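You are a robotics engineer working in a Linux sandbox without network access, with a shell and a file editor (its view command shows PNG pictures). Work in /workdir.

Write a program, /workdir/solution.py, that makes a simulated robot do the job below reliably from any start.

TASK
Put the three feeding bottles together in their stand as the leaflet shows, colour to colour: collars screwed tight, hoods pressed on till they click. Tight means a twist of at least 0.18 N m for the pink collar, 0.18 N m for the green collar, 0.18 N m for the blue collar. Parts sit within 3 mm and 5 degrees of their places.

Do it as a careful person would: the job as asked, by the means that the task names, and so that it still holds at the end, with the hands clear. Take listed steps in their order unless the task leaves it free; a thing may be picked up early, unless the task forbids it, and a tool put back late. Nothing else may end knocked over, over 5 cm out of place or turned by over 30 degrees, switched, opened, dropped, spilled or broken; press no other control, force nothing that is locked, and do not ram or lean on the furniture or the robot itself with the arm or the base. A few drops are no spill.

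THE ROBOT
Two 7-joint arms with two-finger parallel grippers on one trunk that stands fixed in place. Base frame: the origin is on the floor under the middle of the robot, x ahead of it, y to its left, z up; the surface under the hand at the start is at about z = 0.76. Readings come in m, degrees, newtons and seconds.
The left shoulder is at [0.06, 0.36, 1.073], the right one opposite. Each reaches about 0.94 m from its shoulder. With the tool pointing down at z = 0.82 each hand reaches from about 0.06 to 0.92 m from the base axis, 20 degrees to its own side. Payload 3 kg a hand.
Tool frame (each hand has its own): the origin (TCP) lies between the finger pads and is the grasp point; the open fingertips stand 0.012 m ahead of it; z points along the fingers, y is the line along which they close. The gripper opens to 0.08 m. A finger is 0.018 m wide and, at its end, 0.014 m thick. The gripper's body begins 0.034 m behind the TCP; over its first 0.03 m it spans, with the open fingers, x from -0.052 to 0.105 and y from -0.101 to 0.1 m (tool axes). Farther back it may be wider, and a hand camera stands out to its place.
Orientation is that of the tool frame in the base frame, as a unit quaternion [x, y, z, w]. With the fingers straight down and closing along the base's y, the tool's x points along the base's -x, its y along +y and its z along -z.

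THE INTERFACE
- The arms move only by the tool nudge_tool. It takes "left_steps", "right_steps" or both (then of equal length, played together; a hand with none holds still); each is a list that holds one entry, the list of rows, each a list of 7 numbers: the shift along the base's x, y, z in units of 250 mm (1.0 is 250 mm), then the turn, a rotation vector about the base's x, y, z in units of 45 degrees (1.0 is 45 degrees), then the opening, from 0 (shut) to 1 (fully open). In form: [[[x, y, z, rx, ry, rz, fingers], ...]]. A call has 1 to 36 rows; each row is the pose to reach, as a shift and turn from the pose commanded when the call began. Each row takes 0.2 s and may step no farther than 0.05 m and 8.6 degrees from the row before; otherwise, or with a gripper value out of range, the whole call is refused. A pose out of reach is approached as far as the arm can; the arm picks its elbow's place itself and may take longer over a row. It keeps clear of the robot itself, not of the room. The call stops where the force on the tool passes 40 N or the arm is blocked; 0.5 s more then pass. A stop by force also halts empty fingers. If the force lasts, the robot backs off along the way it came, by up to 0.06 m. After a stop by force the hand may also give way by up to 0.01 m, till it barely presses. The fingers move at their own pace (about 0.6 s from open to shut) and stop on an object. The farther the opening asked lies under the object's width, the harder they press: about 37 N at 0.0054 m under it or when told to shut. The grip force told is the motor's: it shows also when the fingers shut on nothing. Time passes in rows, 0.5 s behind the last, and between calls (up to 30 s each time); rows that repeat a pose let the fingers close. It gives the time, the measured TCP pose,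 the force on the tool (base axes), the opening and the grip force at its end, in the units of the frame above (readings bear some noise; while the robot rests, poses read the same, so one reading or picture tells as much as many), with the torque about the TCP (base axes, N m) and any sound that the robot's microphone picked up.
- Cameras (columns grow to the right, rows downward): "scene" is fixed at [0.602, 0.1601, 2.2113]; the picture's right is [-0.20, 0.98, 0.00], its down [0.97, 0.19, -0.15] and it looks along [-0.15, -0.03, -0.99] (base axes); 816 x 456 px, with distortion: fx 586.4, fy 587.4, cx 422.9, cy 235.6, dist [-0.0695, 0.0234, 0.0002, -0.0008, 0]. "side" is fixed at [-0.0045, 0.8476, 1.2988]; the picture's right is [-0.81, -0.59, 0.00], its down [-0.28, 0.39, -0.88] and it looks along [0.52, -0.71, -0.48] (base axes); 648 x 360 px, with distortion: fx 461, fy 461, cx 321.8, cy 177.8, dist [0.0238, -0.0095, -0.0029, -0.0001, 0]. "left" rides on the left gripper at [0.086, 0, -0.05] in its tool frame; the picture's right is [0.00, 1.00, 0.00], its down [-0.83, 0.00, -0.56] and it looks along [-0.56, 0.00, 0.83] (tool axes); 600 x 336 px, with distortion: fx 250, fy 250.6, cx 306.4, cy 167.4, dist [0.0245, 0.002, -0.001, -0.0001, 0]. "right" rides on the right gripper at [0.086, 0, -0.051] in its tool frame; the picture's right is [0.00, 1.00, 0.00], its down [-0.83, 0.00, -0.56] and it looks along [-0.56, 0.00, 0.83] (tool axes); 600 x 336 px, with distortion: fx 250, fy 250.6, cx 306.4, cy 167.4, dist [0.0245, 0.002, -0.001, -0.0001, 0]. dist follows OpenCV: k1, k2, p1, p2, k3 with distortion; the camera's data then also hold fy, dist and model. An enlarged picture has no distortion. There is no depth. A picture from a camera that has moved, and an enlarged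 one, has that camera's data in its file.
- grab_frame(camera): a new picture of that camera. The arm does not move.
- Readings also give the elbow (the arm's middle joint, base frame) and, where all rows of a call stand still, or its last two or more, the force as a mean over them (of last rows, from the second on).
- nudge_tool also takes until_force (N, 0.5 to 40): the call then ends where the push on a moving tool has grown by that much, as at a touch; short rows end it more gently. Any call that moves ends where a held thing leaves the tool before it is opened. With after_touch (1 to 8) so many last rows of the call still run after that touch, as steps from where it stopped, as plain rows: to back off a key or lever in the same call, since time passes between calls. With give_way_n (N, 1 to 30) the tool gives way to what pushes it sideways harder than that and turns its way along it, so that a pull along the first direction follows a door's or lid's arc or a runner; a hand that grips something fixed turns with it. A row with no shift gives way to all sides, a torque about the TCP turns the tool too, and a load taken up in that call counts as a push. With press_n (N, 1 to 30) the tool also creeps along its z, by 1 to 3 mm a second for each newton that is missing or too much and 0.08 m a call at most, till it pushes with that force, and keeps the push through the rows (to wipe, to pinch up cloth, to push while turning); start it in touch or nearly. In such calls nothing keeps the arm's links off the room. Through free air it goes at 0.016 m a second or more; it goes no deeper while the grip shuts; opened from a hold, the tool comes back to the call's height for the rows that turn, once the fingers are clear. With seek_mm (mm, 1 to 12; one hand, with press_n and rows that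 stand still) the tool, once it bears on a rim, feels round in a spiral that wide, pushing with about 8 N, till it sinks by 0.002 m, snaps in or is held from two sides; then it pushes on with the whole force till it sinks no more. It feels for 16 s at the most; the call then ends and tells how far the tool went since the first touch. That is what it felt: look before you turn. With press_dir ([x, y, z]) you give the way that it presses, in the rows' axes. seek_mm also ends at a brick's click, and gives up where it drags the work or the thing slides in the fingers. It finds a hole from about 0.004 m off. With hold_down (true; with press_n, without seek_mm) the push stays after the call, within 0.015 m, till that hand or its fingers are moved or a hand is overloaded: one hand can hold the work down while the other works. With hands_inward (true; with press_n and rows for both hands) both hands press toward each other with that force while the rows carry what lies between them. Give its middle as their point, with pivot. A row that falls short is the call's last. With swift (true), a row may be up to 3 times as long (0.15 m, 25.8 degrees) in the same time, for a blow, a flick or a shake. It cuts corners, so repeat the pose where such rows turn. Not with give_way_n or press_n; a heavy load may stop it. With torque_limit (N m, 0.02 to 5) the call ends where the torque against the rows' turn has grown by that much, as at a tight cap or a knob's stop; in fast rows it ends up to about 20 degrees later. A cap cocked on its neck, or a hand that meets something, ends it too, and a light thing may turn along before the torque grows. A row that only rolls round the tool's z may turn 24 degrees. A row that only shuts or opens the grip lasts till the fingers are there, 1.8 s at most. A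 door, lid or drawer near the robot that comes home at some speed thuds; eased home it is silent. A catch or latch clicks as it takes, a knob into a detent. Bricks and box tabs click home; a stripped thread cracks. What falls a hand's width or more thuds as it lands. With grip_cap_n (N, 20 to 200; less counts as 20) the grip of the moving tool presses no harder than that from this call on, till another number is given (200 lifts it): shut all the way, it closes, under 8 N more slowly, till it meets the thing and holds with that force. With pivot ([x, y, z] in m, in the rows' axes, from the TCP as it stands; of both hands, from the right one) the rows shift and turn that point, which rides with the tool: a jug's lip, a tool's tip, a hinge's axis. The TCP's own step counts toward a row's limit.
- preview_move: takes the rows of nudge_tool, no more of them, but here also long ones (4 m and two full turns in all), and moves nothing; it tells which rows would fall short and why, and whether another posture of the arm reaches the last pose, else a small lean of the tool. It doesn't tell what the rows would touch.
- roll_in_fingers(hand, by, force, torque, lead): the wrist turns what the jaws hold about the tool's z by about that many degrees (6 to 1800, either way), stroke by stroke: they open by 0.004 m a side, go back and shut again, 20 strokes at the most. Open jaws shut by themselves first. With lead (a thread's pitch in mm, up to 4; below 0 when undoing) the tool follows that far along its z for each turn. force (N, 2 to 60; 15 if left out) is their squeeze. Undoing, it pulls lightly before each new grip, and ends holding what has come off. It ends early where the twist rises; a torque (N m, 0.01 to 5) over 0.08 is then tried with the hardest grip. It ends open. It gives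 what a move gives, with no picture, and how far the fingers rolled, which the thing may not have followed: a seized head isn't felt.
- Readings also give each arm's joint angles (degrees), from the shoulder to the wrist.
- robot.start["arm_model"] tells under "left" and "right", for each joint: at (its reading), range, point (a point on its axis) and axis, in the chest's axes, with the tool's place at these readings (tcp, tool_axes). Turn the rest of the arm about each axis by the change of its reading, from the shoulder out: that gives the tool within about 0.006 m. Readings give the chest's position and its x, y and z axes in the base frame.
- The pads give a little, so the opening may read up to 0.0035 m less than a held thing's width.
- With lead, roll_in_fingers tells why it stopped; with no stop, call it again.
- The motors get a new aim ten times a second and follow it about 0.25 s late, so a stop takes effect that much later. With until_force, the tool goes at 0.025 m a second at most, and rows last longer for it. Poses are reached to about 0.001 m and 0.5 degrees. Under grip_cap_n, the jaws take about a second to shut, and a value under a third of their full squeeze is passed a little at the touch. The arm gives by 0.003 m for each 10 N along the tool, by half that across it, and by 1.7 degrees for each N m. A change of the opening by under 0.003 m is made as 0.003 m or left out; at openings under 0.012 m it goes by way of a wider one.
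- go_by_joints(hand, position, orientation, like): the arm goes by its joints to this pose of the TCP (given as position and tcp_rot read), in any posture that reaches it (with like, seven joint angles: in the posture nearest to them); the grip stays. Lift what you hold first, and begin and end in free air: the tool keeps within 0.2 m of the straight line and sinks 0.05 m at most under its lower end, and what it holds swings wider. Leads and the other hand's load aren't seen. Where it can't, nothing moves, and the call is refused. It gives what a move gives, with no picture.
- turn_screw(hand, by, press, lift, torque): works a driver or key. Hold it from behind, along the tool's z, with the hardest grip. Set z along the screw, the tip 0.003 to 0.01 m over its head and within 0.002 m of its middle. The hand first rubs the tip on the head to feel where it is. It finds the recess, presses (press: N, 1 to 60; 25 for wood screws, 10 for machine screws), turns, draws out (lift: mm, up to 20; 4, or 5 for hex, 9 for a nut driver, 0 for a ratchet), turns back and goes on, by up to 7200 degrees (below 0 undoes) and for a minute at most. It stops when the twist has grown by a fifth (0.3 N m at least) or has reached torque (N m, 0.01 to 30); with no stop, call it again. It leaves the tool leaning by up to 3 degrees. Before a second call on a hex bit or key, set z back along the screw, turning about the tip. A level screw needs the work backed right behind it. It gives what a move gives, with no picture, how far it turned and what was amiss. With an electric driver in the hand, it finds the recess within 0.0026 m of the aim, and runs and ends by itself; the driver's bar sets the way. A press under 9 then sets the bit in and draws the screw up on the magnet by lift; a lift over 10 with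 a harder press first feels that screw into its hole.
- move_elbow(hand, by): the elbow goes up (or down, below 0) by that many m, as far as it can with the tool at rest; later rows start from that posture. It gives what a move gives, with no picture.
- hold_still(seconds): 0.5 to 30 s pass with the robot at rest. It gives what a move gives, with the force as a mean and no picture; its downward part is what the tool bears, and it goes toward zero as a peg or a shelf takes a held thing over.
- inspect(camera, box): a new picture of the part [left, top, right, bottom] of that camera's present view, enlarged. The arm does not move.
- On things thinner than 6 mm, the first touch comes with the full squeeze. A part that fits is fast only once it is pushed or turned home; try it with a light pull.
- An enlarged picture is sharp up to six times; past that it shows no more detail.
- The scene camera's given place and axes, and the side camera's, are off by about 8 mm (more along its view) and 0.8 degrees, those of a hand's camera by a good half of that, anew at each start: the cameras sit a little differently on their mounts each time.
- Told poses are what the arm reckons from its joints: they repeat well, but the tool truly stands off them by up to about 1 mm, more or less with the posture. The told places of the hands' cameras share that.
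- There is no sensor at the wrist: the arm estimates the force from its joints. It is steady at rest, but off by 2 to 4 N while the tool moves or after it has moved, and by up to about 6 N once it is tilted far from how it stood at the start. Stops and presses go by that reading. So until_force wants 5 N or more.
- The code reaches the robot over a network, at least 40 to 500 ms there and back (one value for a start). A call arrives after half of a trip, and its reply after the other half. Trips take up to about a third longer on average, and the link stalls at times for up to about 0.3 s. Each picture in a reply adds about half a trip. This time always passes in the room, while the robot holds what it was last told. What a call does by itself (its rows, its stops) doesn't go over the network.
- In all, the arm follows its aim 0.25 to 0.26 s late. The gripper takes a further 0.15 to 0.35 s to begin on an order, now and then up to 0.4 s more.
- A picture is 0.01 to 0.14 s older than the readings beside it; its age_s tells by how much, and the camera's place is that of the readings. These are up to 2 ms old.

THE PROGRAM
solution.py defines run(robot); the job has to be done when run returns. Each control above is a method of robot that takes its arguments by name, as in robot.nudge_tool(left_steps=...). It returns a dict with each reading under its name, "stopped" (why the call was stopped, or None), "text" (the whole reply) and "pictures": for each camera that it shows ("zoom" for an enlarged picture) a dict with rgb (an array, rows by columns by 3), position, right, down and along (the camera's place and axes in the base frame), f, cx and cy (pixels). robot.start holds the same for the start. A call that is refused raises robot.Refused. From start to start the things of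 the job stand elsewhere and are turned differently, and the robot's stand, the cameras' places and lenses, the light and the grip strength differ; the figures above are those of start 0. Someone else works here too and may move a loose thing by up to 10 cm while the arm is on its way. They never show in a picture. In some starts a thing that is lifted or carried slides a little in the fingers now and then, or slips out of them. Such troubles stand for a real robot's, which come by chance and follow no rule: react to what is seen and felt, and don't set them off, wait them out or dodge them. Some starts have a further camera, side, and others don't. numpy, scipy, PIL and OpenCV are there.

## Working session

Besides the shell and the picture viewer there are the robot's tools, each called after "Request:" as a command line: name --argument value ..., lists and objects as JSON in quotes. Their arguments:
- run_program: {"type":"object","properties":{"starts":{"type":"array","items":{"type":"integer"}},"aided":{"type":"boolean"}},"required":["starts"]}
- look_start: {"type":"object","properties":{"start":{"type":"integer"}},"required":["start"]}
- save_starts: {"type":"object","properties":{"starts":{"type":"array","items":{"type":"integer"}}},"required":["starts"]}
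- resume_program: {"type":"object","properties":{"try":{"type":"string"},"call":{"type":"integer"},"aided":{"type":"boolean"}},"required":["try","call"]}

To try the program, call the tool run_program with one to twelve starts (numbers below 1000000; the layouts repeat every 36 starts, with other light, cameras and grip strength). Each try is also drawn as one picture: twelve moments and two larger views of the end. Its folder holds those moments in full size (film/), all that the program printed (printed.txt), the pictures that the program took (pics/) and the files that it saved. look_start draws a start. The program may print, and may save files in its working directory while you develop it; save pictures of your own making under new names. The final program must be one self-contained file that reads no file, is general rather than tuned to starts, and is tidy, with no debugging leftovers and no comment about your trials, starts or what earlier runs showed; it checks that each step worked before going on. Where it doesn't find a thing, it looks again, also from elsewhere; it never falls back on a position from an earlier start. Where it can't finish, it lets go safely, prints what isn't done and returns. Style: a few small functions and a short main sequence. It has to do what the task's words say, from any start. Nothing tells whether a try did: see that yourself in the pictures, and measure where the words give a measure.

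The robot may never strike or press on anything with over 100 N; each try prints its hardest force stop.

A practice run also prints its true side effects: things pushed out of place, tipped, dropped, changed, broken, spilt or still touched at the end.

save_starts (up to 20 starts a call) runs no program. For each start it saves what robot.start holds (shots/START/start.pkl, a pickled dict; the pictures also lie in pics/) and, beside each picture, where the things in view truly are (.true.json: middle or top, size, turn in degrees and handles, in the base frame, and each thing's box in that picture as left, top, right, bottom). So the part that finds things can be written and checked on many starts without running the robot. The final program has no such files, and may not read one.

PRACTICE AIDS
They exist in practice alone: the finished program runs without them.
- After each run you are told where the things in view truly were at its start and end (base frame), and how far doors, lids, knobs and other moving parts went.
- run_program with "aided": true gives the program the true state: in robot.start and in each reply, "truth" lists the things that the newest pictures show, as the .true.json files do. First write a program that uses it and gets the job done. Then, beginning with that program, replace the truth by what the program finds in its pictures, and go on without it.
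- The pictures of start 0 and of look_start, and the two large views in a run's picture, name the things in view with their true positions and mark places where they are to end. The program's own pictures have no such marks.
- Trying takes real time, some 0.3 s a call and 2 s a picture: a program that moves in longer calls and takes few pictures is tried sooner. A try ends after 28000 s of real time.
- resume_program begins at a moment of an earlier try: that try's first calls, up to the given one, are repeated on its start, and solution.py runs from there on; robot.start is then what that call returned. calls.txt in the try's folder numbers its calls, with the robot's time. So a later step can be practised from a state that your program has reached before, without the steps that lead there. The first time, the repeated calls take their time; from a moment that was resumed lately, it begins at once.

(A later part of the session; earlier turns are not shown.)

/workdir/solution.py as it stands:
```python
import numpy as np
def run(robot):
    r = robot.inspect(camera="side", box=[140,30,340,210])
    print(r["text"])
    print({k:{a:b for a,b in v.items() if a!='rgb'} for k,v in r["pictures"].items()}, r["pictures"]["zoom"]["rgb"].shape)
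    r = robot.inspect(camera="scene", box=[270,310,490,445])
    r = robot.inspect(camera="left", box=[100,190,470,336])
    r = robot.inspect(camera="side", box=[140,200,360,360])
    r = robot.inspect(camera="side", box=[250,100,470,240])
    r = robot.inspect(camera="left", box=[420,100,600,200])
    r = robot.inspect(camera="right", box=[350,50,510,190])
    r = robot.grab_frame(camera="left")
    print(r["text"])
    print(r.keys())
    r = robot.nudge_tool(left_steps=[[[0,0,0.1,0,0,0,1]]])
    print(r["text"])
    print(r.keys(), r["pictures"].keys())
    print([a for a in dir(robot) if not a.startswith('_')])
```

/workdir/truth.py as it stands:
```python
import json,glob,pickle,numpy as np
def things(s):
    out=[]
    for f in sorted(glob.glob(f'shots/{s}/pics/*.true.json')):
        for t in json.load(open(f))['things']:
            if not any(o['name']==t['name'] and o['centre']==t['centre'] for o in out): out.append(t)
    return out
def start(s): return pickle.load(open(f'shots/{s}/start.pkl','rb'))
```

View /workdir/v/scenes0.png

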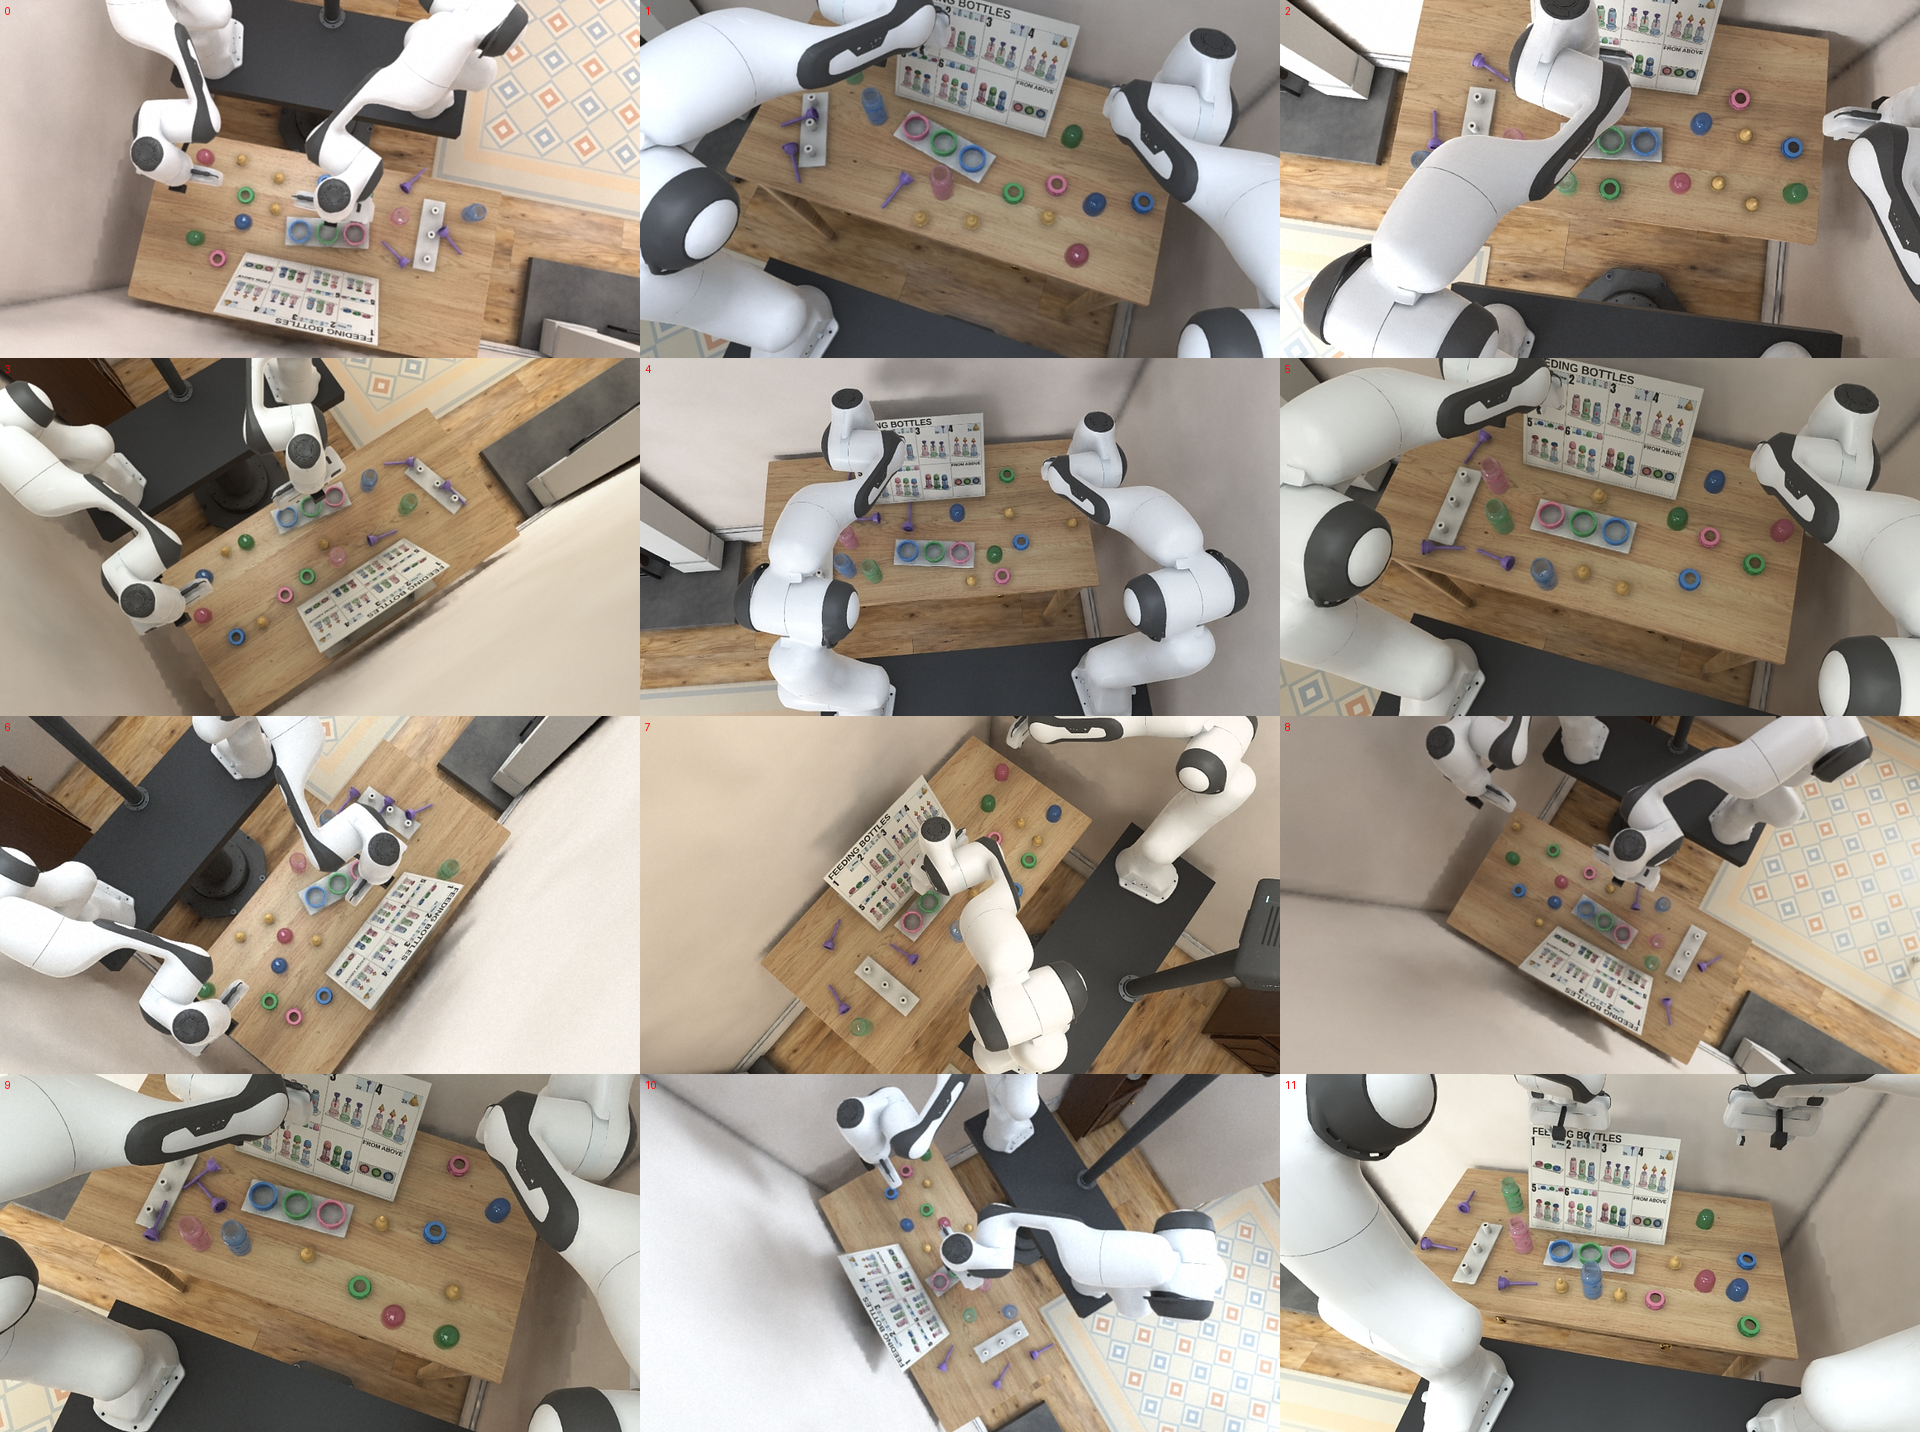

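View /workdir/v/scenes1.png

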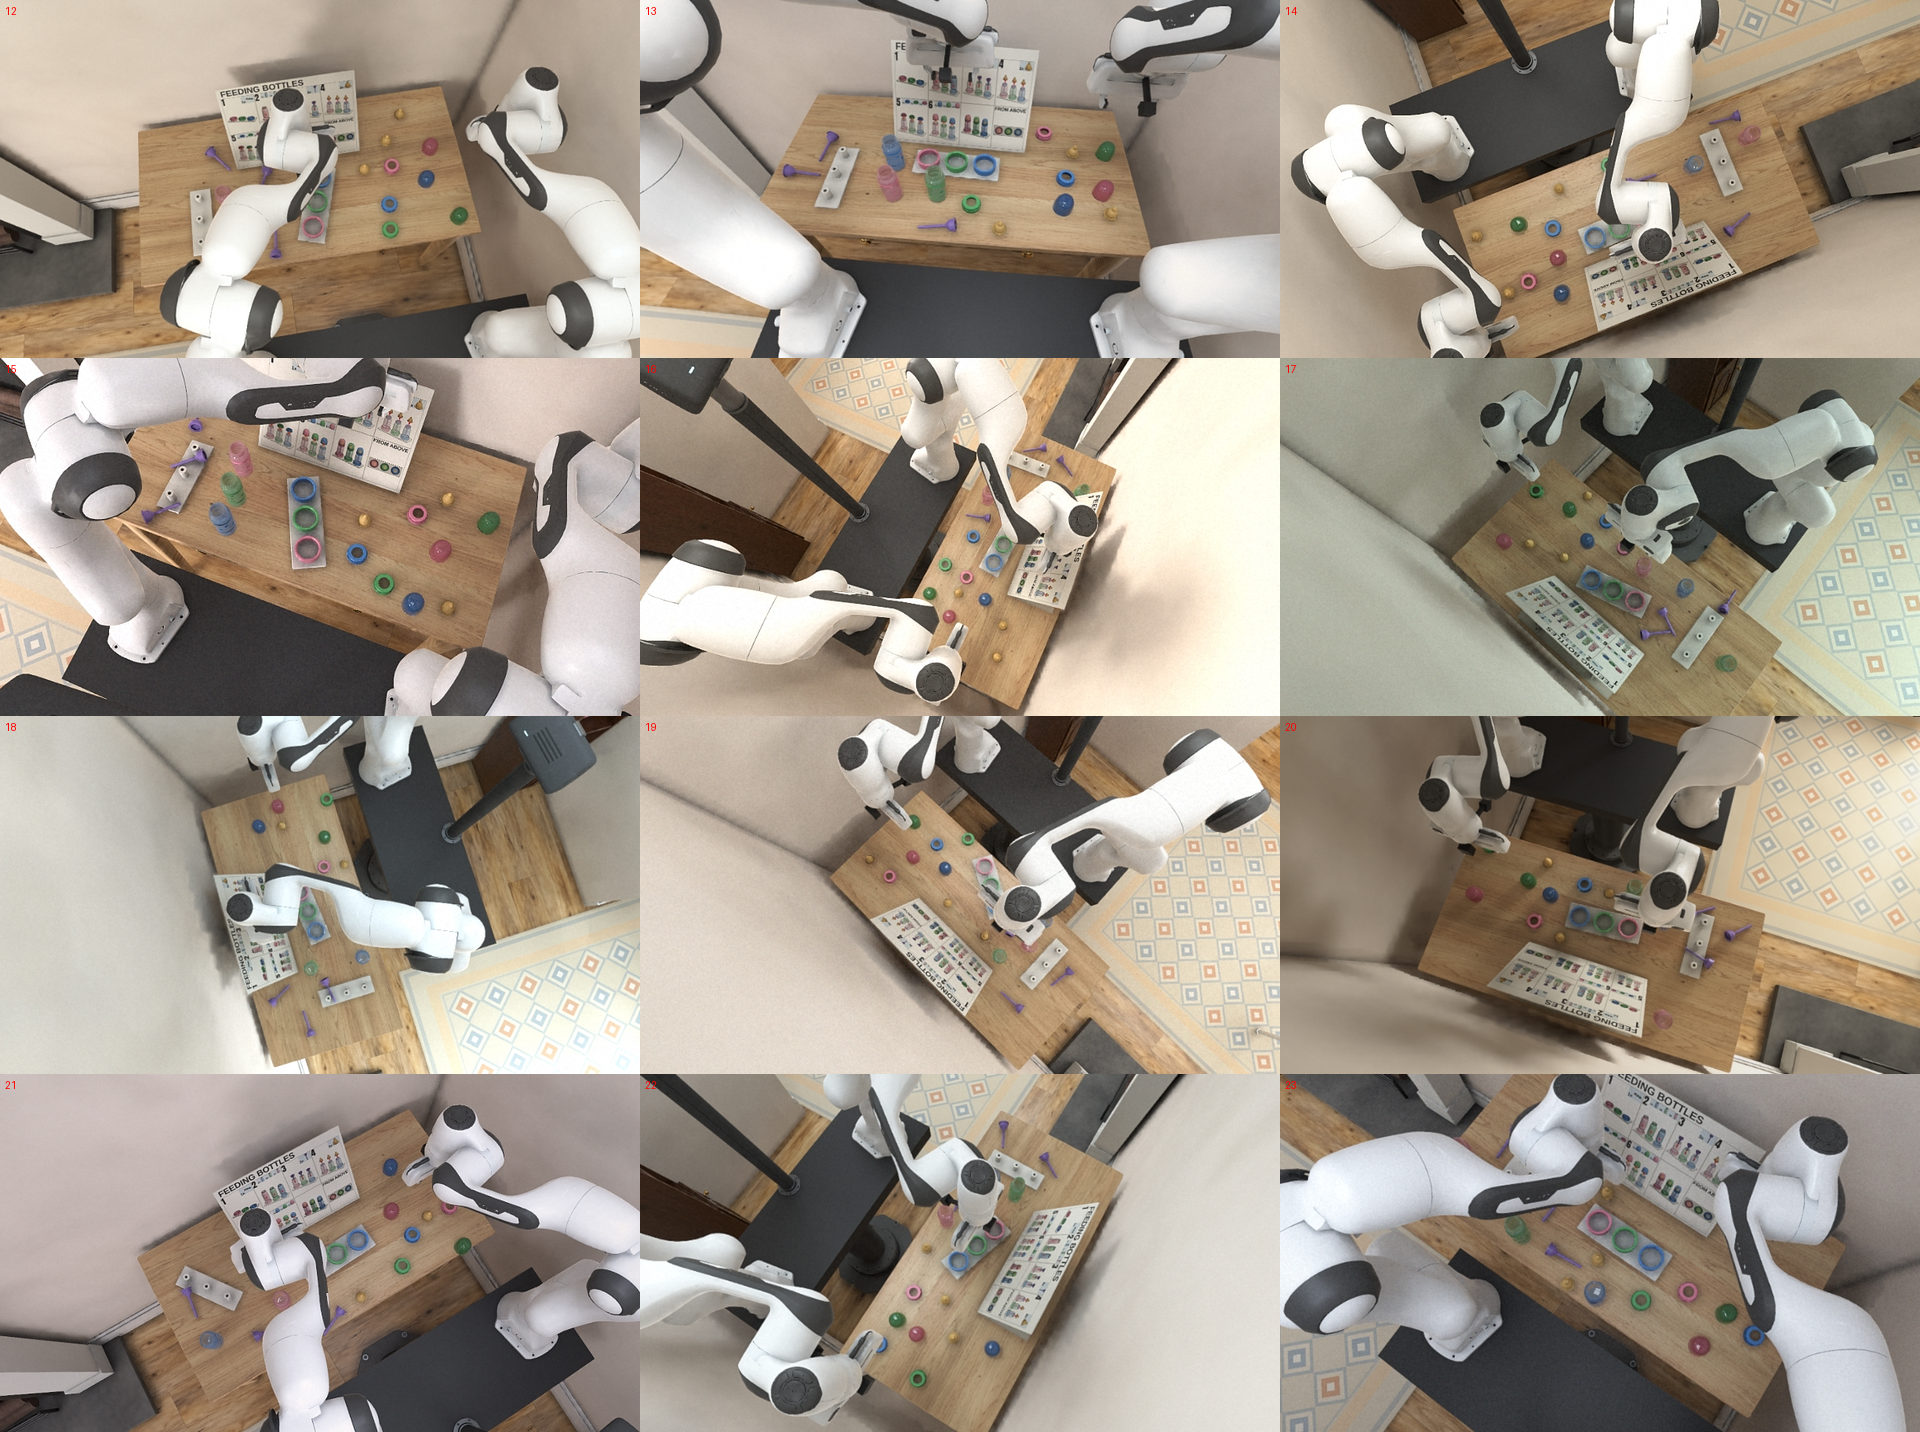

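View /workdir/v/scenes2.png

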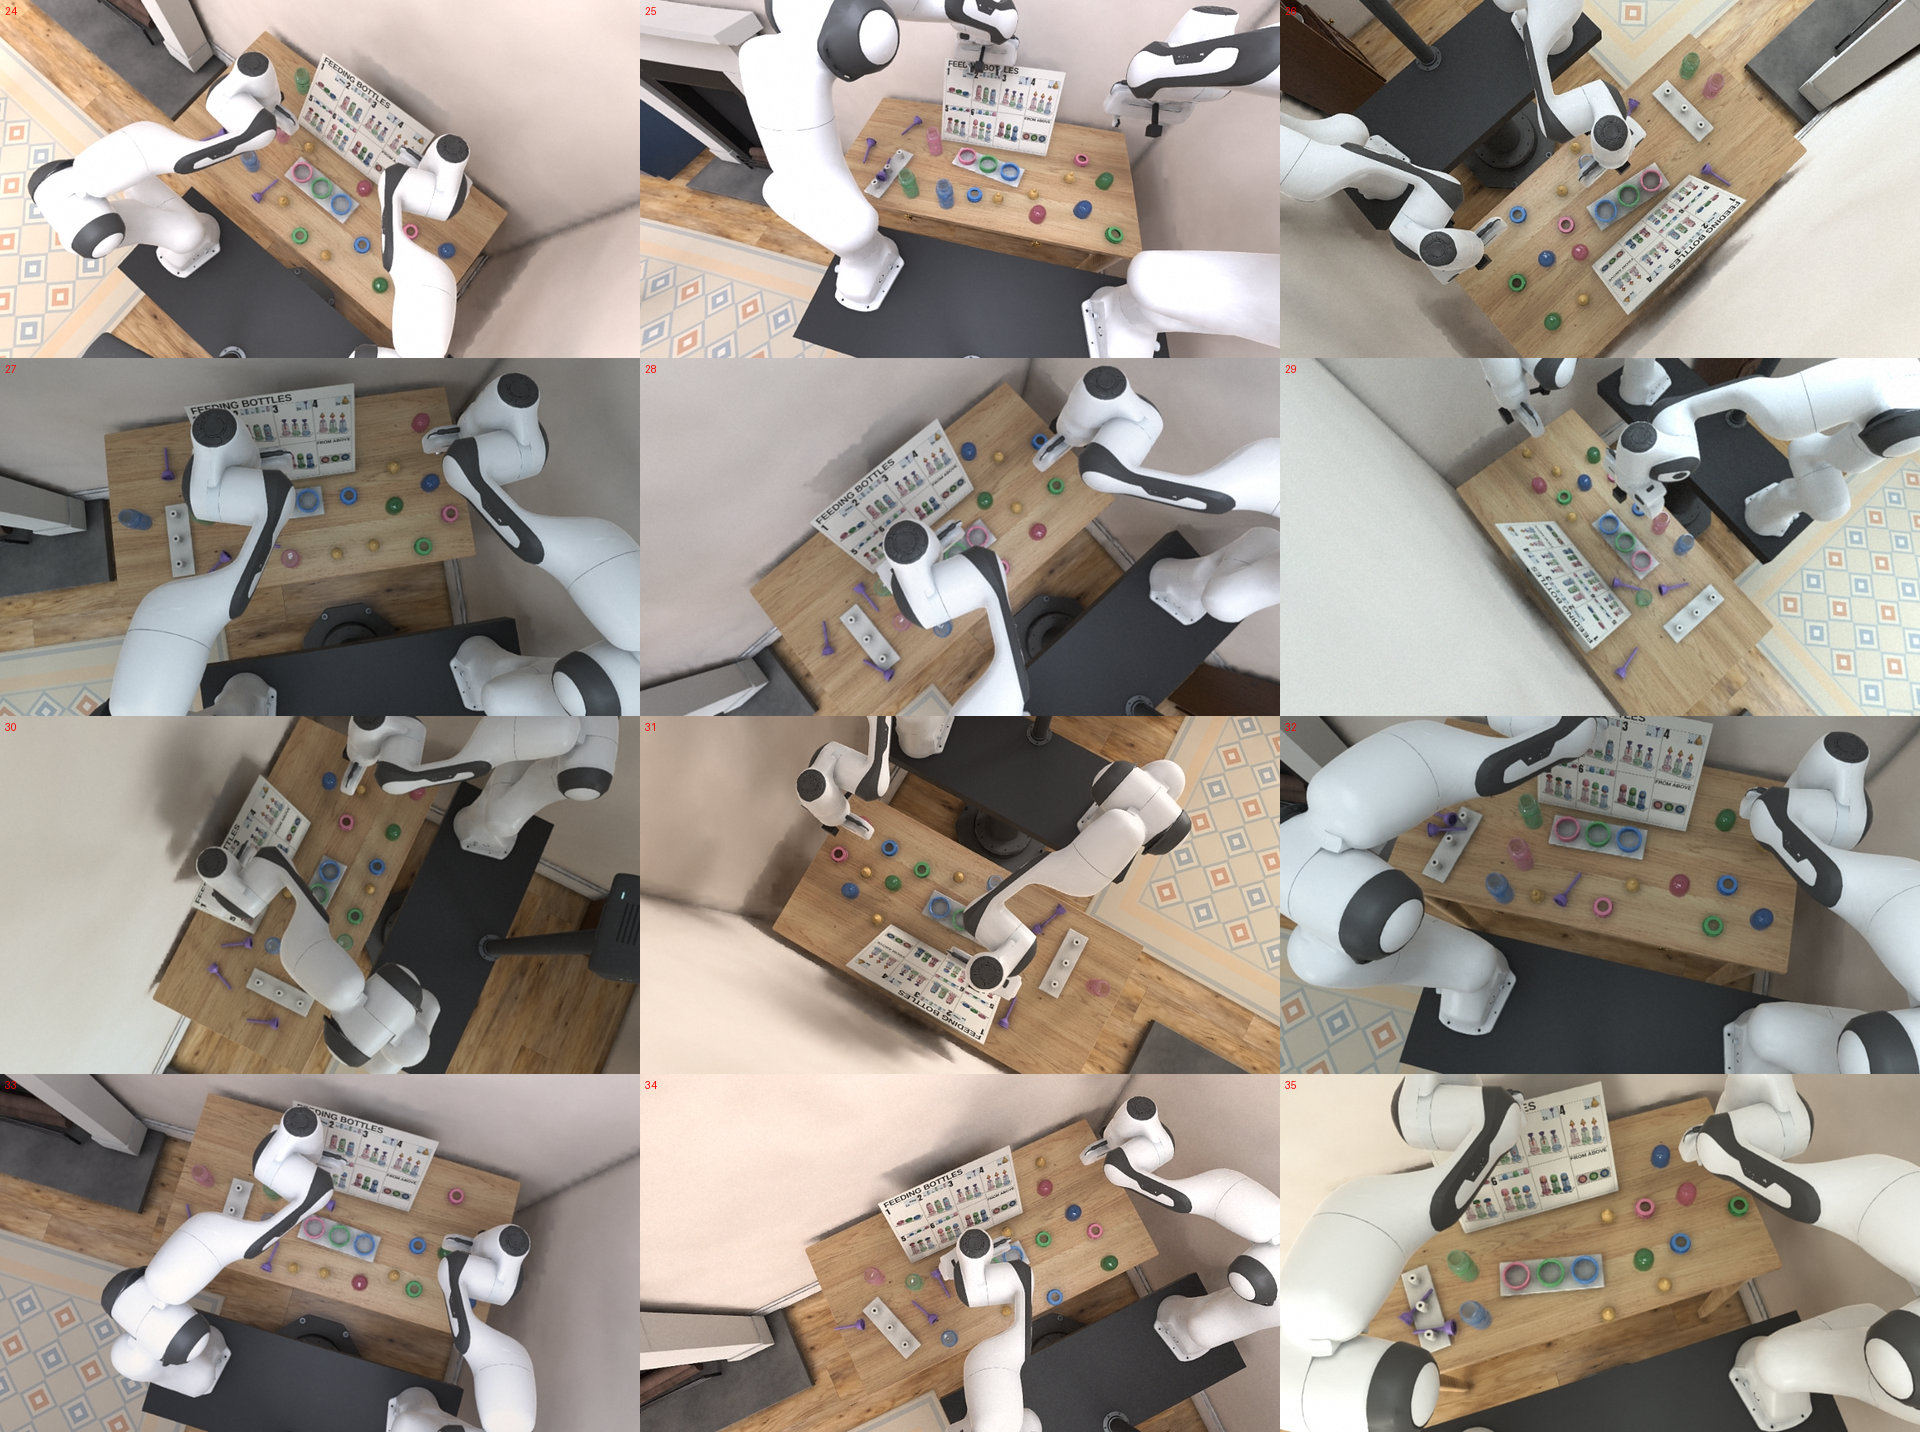

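```bash
cd /workdir
cat > devlib.py <<'EOF'
import numpy as np, pickle
from scipy.spatial.transform import Rotation as Rot
DOWN = np.diag([-1.0, 1.0, -1.0])
def ori(yaw=0, tilt=0, roll=0):
    return Rot.from_euler("ZYX", [yaw, -tilt, roll], degrees=True).as_matrix() @ DOWN
class Dev:
    def __init__(s, robot):
        s.robot = robot; s.r = dict(robot.start); s.grip = {"left": 1.0, "right": 1.0}
        for h in s.grip:
            if s.r.get(h+"_grasp_force",0) > 5: s.grip[h]=0.0
            else: s.grip[h]=min(1,s.r.get(h+"_gripper_width",.08)/.08)
    def upd(s, r):
        s.r.update(r); return r
    def pose(s, h):
        return np.array(s.r[h + "_position"]), Rot.from_quat(s.r[h + "_tcp_rot"]).as_matrix()
    def show(s, h, tag=""):
        r = s.r
        print(tag, "t", r["clock"], r[h + "_position"], "F", r[h + "_contact_force"], "T", r[h + "_wrist_torque"], "w", r[h + "_gripper_width"], r[h + "_grasp_force"], "stop:", r["stopped"],
              [l for l in r["text"].split("\n") if not l.startswith(("left", "right", "chest", "clock"))])
    def move(s, h, p=None, R=None, grip=None, step=0.035, turn=7.0, hold=0, spin=None, **kw):
        p0, R0 = s.pose(h)
        p = p0 if p is None else np.array(p, float); R = R0 if R is None else R
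        if grip is not None: s.grip[h] = grip
        rv = Rot.from_matrix(R @ R0.T).as_rotvec(degrees=True)
        if spin is not None: rv = np.array([0, 0, spin], float)
        n = int(max(1, np.ceil(np.linalg.norm(p - p0) / step), np.ceil(np.linalg.norm(rv) / turn)))
        if n + hold > 36:
            s.move(h, (p + p0) / 2, Rot.from_rotvec(rv / 2, degrees=True).as_matrix() @ R0, step=step, turn=turn, **kw)
            if s.r["stopped"]: return s.r
            return s.move(h, p, R, step=step, turn=turn, hold=hold, **kw)
        rows = [[*map(float, (p - p0) / 0.25 * min(1, k / n)), *map(float, rv / 45 * min(1, k / n)), s.grip[h]] for k in range(1, n + 1 + hold)]
        return s.upd(s.robot.nudge_tool(**{h + "_steps": [rows]}, **kw))
    def jaw(s, h, width, **kw):
        s.grip[h] = width / 0.08
        return s.upd(s.robot.nudge_tool(**{h + "_steps": [[[0, 0, 0, 0, 0, 0, s.grip[h]]] * 2]}, **kw))
    def cam(s, name):
        if name in ("left", "right"):
            p, R = s.pose(name); c = dict(s.robot.start["pictures"].get(name) or dict(f=250, cx=306.4, cy=167.4))
            c.update(position=p + R @ [0.086, 0, -0.05], right=R @ [0, 1, 0], down=R @ [-0.825, 0, -0.565], along=R @ [-0.565, 0, 0.825])
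            return c, (600, 336)
        c = s.robot.start["pictures"][name]; return c, c["rgb"].shape[1::-1]
    def zoom(s, name, P, radius):
        c, (W, H) = s.cam(name)
        d = np.array(P) - c["position"]; z = d @ c["along"]
        u = c["cx"] + c["f"] * (d @ c["right"]) / z; v = c["cy"] + c["f"] * (d @ c["down"]) / z; r = c["f"] * radius / z
        box = [int(max(0, u - r)), int(max(0, v - r)), int(min(W, u + r)), int(min(H, v + r))]
        return s.robot.inspect(camera=name, box=box)["pictures"]["zoom"]
EOF
cat > exp.py <<'EOF'
def run(robot):
    d = Dev(robot)
    C = robot.start["pictures"]["side"]["position"]
    P = np.array([0.42, 0.36, 1.08])
    v = C - P - [0,0,0.08]; v /= np.linalg.norm(v)
    z = np.array([0, 0, -1.0]); z -= v * (z @ v); z /= np.linalg.norm(z)
    d.move("left", [0.5,0.25,1.08])
    R = np.column_stack([np.cross(v, z), v, z])
    d.move("left", P, R); d.show("left"); print(d.r["left_tcp_rot"], d.r["left_joint angles"])
    d.zoom("side", P - 0.07 * z, 0.13)
    d.zoom("side", P - 0.18 * z, 0.25)
    R = np.column_stack([v, np.cross(z, v), z])
    d.move("left", P, R); d.show("left"); print(d.r["left_tcp_rot"], d.r["left_joint angles"])
    d.zoom("side", P - 0.07 * z, 0.13)
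    d.zoom("side", P - 0.01 * z, 0.05)
    d.jaw("left", 0.03); d.show("left")
    d.zoom("side", P - 0.01 * z, 0.05)
    d.jaw("left", 0.08)
    # low views of the parts
    for h, Q, rad, yaw in [("right", [0.494, -0.148, 0.769], 0.035, 45), ("right", [0.517, -0.048, 0.782], 0.035, 70), ("right", [0.578, -0.136, 0.785], 0.04, 45),
                           ("left", [0.418, 0.554, 0.83], 0.075, 40), ("left", [0.418, 0.554, 0.865], 0.03, 40), ("left",[0.581,0.341,0.771],0.06,0)]:
        tilt = 25 if Q[0]!=0.581 else -30
        R = ori(yaw, tilt); along = R @ [-0.565, 0, 0.825]
        cam = np.array(Q) - along * 0.27
        p = cam - R @ [0.086, 0, -0.05]
        p[2]=max(p[2],0.93)
        d.move(h, p, R); d.show(h)
        d.zoom(h, Q, rad)
    d.move("left", [0.5,0.3,1.08], ori())
    print(robot.preview_move(left_steps=[[[1.5,0,0,0,0,0,1]]])["text"])
    print(robot.preview_move(left_steps=[[[0,0,0,0,0,3,1],[0,0,0,0,0,-5,1]]]))
    print(robot.preview_move(left_steps=[[[0,0.1,0,0,0,0,1]]]))
EOF
cat devlib.py exp.py > solution.py
```

```text
(no output)
```

Request:
run_program --starts '[0]' --aided true

```text
start 0: the program ran to its end; ended at 30 s after 26 calls; force stops 0; side effects: none; picture: runs/005_start0/film.png
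truly, at the start (base frame, m): bottle stand middle [0.559, 0.127, 0.776], turned -82.0 degrees; pink feeding bottle middle [0.473, 0.332, 0.817], turned 20.0 degrees; vent tube middle [0.515, 0.51, 0.775], turned -39.0 degrees; teat middle [0.42, -0.057, 0.782], turned 159.0 degrees; green feeding bottle middle [0.429, 0.214, 0.817], turned -25.0 degrees; vent tube middle [0.34, 0.366, 0.768], turned -126.0 degrees; teat middle [0.386, -0.186, 0.782], turned 40.0 degrees; blue feeding bottle middle [0.418, 0.554, 0.817], turned 87.0 degrees; vent tube middle [0.581, 0.341, 0.771], turned 146.0 degrees; teat middle [0.517, -0.048, 0.782], turned 172.0 degrees; pink collar middle [0.703, -0.19, 0.769], turned 179.0 degrees; pink hood middle [0.401, -0.301, 0.785], turned 138.0 degrees; green collar middle [0.494, -0.148, 0.769], turned -9.0 degrees; green hood middle [0.656, -0.273, 0.785], turned 33.0 degrees; blue collar middle [0.407, 0.092, 0.769], turned -75.0 degrees; blue hood middle [0.578, -0.136, 0.785], turned -48.0 degrees
truly, at the end (base frame, m): bottle stand middle [0.559, 0.127, 0.776], turned -82.0 degrees; pink feeding bottle middle [0.473, 0.332, 0.817], turned 20.0 degrees; vent tube middle [0.515, 0.51, 0.775], turned -39.0 degrees; teat middle [0.42, -0.057, 0.782], turned 159.0 degrees; green feeding bottle middle [0.429, 0.214, 0.817], turned -25.0 degrees; vent tube middle [0.34, 0.366, 0.768], turned -126.0 degrees; teat middle [0.386, -0.186, 0.782], turned 40.0 degrees; blue feeding bottle middle [0.418, 0.554, 0.817], turned 87.0 degrees; vent tube middle [0.581, 0.341, 0.771], turned 146.0 degrees; teat middle [0.517, -0.048, 0.782], turned 172.0 degrees; pink collar middle [0.703, -0.19, 0.769], turned 179.0 degrees; pink hood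 middle [0.401, -0.301, 0.785], turned 138.0 degrees; green collar middle [0.494, -0.148, 0.769], turned -9.0 degrees; green hood middle [0.656, -0.273, 0.785], turned 33.0 degrees; blue collar middle [0.407, 0.092, 0.769], turned -75.0 degrees; blue hood middle [0.578, -0.136, 0.785], turned -48.0 degrees
0.136, 0.785], 'size': [0.054, 0.053, 0.05], 'yaw': -48.0, 'tilt': 0, 'foot_top_z': [0.76, 0.809]}], 'pictures': {}}
{'stopped': None, 'text': 'every row is in reach', 'every row is in reach': '', 'truth': [{'name': 'bottle stand', 'centre': [0.559, 0.127, 0.776], 'size': [0.26, 0.088, 0.032], 'yaw': -82.0, 'tilt': 0, 'foot_top_z': [0.76, 0.792]}, {'name': 'pink feeding bottle', 'centre': [0.473, 0.332, 0.817], 'size': [0.054, 0.054, 0.114], 'yaw': 20.0, 'tilt': 0, 'foot_top_z': [0.76, 0.874]}, {'name': 'vent tube', 'centre': [0.515, 0.51, 0.775], 'size': [0.04, 0.038, 0.102], 'yaw': -39.0, 'tilt': 77, 'foot_top_z': [0.745, 0.805]}, {'name': 'teat', 'centre': [0.42, -0.057, 0.782], 'size': [0.04, 0.04, 0.044], 'yaw': 159.0, 'tilt': 0, 'foot_top_z': [0.76, 0.804]}, {'name': 'green feeding bottle', 'centre': [0.429, 0.214, 0.817], 'size': [0.054, 0.054, 0.114], 'yaw': -25.0, 'tilt': 0, 'foot_top_z': [0.76, 0.874]}, {'name': 'vent tube', 'centre': [0.34, 0.366, 0.768], 'size': [0.04, 0.038, 0.102], 'yaw': -126.0, 'tilt': 78, 'foot_top_z': [0.739, 0.797]}, {'name': 'teat', 'centre': [0.386, -0.186, 0.782], 'size': [0.04, 0.04, 0.044], 'yaw': 40.0, 'tilt': 0, 'foot_top_z': [0.76, 0.804]}, {'name': 'blue feeding bottle', 'centre': [0.418, 0.554, 0.817], 'size': [0.054, 0.054, 0.114], 'yaw': 87.0, 'tilt': 0, 'foot_top_z': [0.76, 0.874]}, {'name': 'vent tube', 'centre': [0.581, 0.341, 0.771], 'size': [0.04, 0.038, 0.102], 'yaw': 146.0, 'tilt': 81, 'foot_top_z': [0.745, 0.798]},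 {'name': 'teat', 'centre': [0.517, -0.048, 0.782], 'size': [0.04, 0.04, 0.044], 'yaw': 172.0, 'tilt': 0, 'foot_top_z': [0.76, 0.804]}, {'name': 'pink collar', 'centre': [0.703, -0.19, 0.769], 'size': [0.054, 0.054, 0.019], 'yaw': 179.0, 'tilt': 0, 'foot_top_z': [0.76, 0.779]}, {'name': 'pink hood', 'centre': [0.401, -0.301, 0.785], 'size': [0.054, 0.053, 0.05], 'yaw': 138.0, 'tilt': 0, 'foot_top_z': [0.76, 0.809]}, {'name': 'green collar', 'centre': [0.494, -0.148, 0.769], 'size': [0.054, 0.054, 0.019], 'yaw': -9.0, 'tilt': 0, 'foot_top_z': [0.76, 0.779]}, {'name': 'green hood', 'centre': [0.656, -0.273, 0.785], 'size': [0.054, 0.053, 0.05], 'yaw': 33.0, 'tilt': 0, 'foot_top_z': [0.76, 0.809]}, {'name': 'blue collar', 'centre': [0.407, 0.092, 0.769], 'size': [0.054, 0.054, 0.019], 'yaw': -75.0, 'tilt': 0, 'foot_top_z': [0.76, 0.779]}, {'name': 'blue hood', 'centre': [0.578, -0.136, 0.785], 'size': [0.054, 0.053, 0.05], 'yaw': -48.0, 'tilt': 0, 'foot_top_z': [0.76, 0.809]}], 'pictures': {}}
```

```bash
cd /workdir; cut -c1-420 runs/005_start0/printed.txt; ls runs/005_start0/pics runs/005_start0; cat > mont.py <<'EOF'
import sys
from PIL import Image, ImageDraw
out, cols, size = sys.argv[1], int(sys.argv[2]), int(sys.argv[3]); files = sys.argv[4:]
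ims = [Image.open(f).convert('RGB') for f in files]
ims = [i.resize((size, round(i.height*size/i.width)), Image.LANCZOS) for i in ims]
h = max(i.height for i in ims); rows = -(-len(ims)//cols)
W = Image.new('RGB', (cols*size, rows*h))
for k, (i, f) in enumerate(zip(ims, files)):
    ImageDraw.Draw(i).text((3, 3), f.split('/')[-1][:-4], fill=(255, 0, 0)); W.paste(i, (k % cols*size, k//cols*h))
W.save(out)
EOF
python3 mont.py v/a.png 3 600 runs/005_start0/pics/*zoom.png
```

```text
 t 4.3 [0.4196, 0.3599, 1.0797] F [0.7, 0.2, -0.9] T [0.1, -0.04, 0.05] w 0.08 0.0 stop: None []
[-0.348, 0.932, 0.097, -0.037] [2.8, -28.6, 1.2, 144.6, -8.1, 72.7, 47.9]
 t 8.3 [0.42, 0.3603, 1.0799] F [-0.2, 0.0, -0.9] T [-0.11, -0.15, 0.07] w 0.08 0.1 stop: None []
[0.412, 0.905, 0.045, -0.094] [19.6, -29.5, -13.8, 144.3, -15.3, 74.1, -35.4]
 t 10.9 [0.4201, 0.3603, 1.0801] F [-0.2, -0.3, -0.8] T [-0.09, -0.14, 0.07] w 0.0301 0.1 stop: None []
 t 15.2 [0.3991, -0.2426, 0.9295] F [3.0, -1.1, -0.4] T [0.08, 0.23, 0.19] w 0.08 0.1 stop: None []
 t 17.1 [0.4728, -0.173, 0.9307] F [2.1, -1.5, -1.2] T [0.14, 0.16, 0.25] w 0.08 0.1 stop: None []
 t 18.9 [0.4831, -0.2301, 0.9292] F [2.2, 0.9, 1.1] T [-0.03, 0.3, 0.16] w 0.08 0.0 stop: None []
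 t 22.2 [0.3443, 0.4395, 0.9906] F [0.0, -1.0, -0.5] T [-0.1, -0.17, 0.09] w 0.08 0.1 stop: None []
 t 23.3 [0.3437, 0.4392, 0.9907] F [0.0, -0.8, -0.5] T [-0.09, -0.22, 0.01] w 0.08 0.1 stop: None []
 t 26.9 [0.6098, 0.3429, 0.955] F [0.8, 0.9, -1.3] T [-0.08, 0.13, 0.01] w 0.08 0.1 stop: None []
left hand would fall short: row 1 (row 1: joint 1 at its end (1 is at the shoulder); short by 0.046 m and 0.0 degrees; no clear posture reaches the last pose from here; it does with the tool turned by [0.0, -30.0, 0.0] degrees about the base axes)
{'stopped': None, 'text': 'every row is in reach', 'every row is in reach': '', 'truth': [{'name': 'bottle stand', 'centre': [0.559, 0.127, 0.776], 'size': [0.26, 0.088, 0.032], 'yaw': -82.0, 'tilt': 0, 'foot_top_z': [0.76, 0.792]}, {'name': 'pink feeding bottle', 'centre': [0.473, 0.332, 0.817], 'size': [0.054, 0.054, 0.114], 'yaw': 20.0, 'tilt': 0, 'foot_top_z': [0.76, 0.874]}, {'name': 'vent tube', 'centre': [0.51
{'stopped': None, 'text': 'every row is in reach', 'every row is in reach': '', 'truth': [{'name': 'bottle stand', 'centre': [0.559, 0.127, 0.776], 'size': [0.26, 0.088, 0.032], 'yaw': -82.0, 'tilt': 0, 'foot_top_z': [0.76, 0.792]}, {'name': 'pink feeding bottle', 'centre': [0.473, 0.332, 0.817], 'size': [0.054, 0.054, 0.114], 'yaw': 20.0, 'tilt': 0, 'foot_top_z': [0.76, 0.874]}, {'name': 'vent tube', 'centre': [0.51
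runs/005_start0:
calls.txt
film
film.png
pics
printed.txt
solution.py

runs/005_start0/pics:
000_left.json
000_left.png
000_right.json
000_right.png
000_scene.json
000_scene.png
000_side.json
000_side.png
003_zoom.json
003_zoom.png
004_zoom.json
004_zoom.png
007_zoom.json
007_zoom.png
008_zoom.json
008_zoom.png
010_zoom.json
010_zoom.png
014_zoom.json
014_zoom.png
016_zoom.json
016_zoom.png
018_zoom.json
018_zoom.png
021_zoom.json
021_zoom.png
023_zoom.json
023_zoom.png
025_zoom.json
025_zoom.png
```

View /workdir/v/a.png

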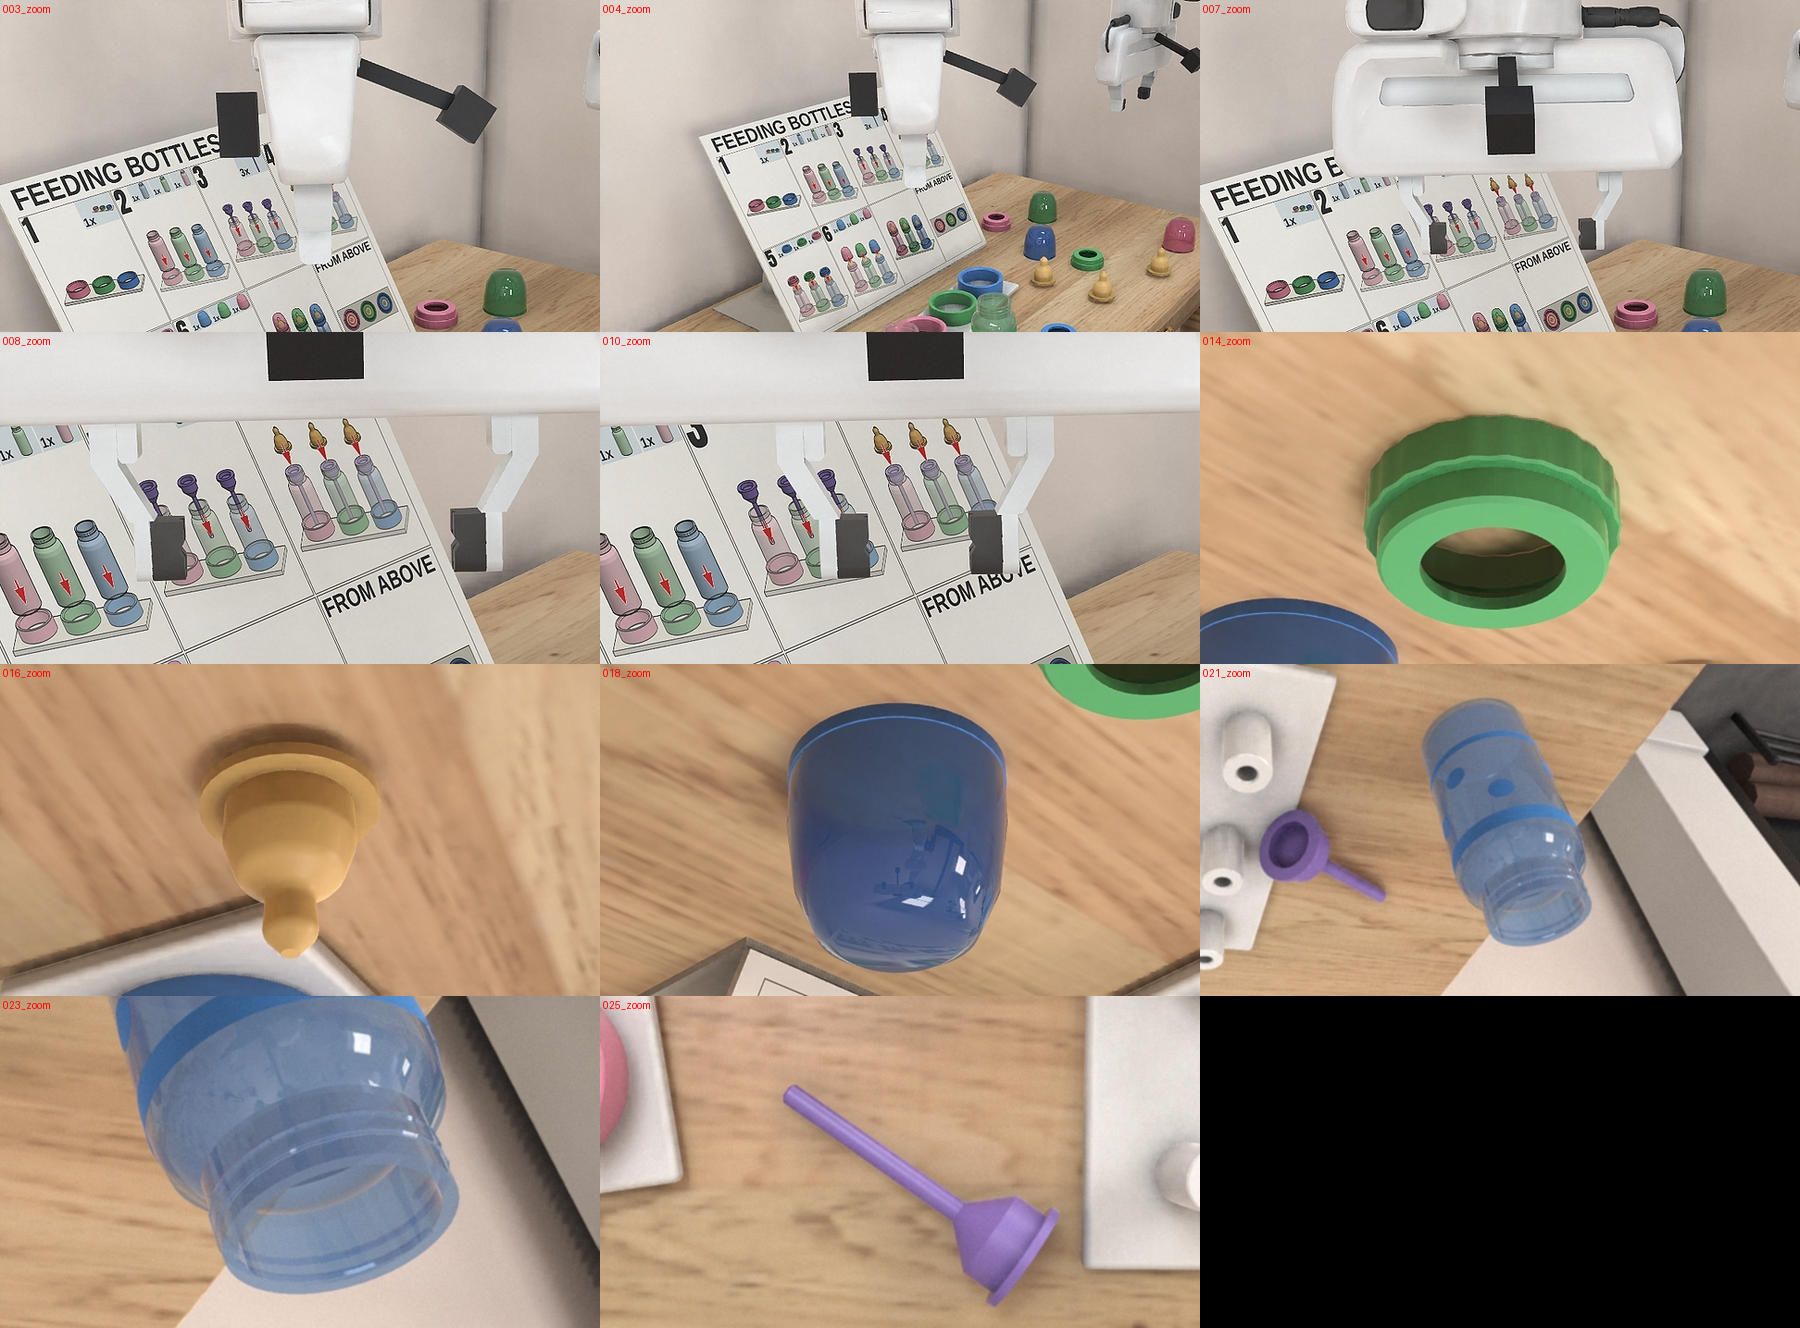

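```bash
cd /workdir; cat > pic.py <<'EOF'
import json, numpy as np, cv2
from PIL import Image
def load(path):
    c = json.load(open(path[:-4] + '.json'))
    for k in ('position', 'right', 'down', 'along', 'dist'):
        if k in c: c[k] = np.array(c[k], float)
    c['rgb'] = np.array(Image.open(path).convert('RGB')); return c
def proj(c, P):
    d = np.asarray(P, float) - c['position']; z = d @ c['along']; x = d @ c['right'] / z; y = d @ c['down'] / z
    if 'dist' in c:
        k1, k2, p1, p2, k3 = c['dist']; r = x*x + y*y; g = 1 + k1*r + k2*r*r
        x, y = x*g + 2*p1*x*y + p2*(r + 2*x*x), y*g + p1*(r + 2*y*y) + 2*p2*x*y
    return np.stack([c['cx'] + c['f']*x, c['cy'] + c.get('fy', c['f'])*y], -1)
def ray(c, uv):
    K = np.array([[c['f'], 0, c['cx']], [0, c.get('fy', c['f']), c['cy']], [0, 0, 1]])
    x, y = cv2.undistortPoints(np.array([[uv]], float), K, c.get('dist', np.zeros(5)))[0, 0]
    return x*c['right'] + y*c['down'] + c['along']
def onz(c, uv, z):
    r = ray(c, uv); return c['position'] + r*(z - c['position'][2])/r[2]
def tri(views):
    A = np.zeros((3, 3)); b = np.zeros(3)
    for c, uv in views:
        r = ray(c, uv); r /= np.linalg.norm(r); M = np.eye(3) - np.outer(r, r); A += M; b += M @ c['position']
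    return np.linalg.solve(A, b)
def ortho(c, z, x0, x1, y0, y1, res):
    X, Y = np.meshgrid(np.arange(x1, x0, -res), np.arange(y1, y0, -res), indexing='ij')
    uv = proj(c, np.stack([X, Y, np.full_like(X, z)], -1)).astype(np.float32)
    return cv2.remap(c['rgb'], uv[..., 0], uv[..., 1], cv2.INTER_CUBIC)
EOF
python3 - <<'EOF'
from pic import *
from truth import *
from PIL import ImageDraw
W=Image.new('RGB',(1800,1350))
for i,s in enumerate([0,3,8,12,15,17,19,26,31]):
    c=start(s)['pictures']['scene']
    im=Image.fromarray(ortho(c,0.76,0.1,1.3,-0.8,0.8,1.6/600)); d=ImageDraw.Draw(im)
    for x in np.arange(0.2,1.3,0.1):
        v=(1.3-x)/1.6*600; d.line([0,v,8,v],fill='red'); d.text((10,v-5),'%.1f'%x,fill='red')
    for y in np.arange(-0.7,0.8,0.1):
        u=(0.8-y)/1.6*600; d.line([u,0,u,8],fill='red'); d.text((u-8,10),'%.1f'%y,fill='red')
    d.text((500,430),str(s),fill='red')
    W.paste(im,(i%3*600,i//3*450))
W.save('v/a.png')
c=start(0)['pictures']['left']
Image.fromarray(ortho(c,0.792,0.49,0.63,-0.03,0.29,0.00025)).save('v/b.png')
EOF
```

```text
(no output)
```

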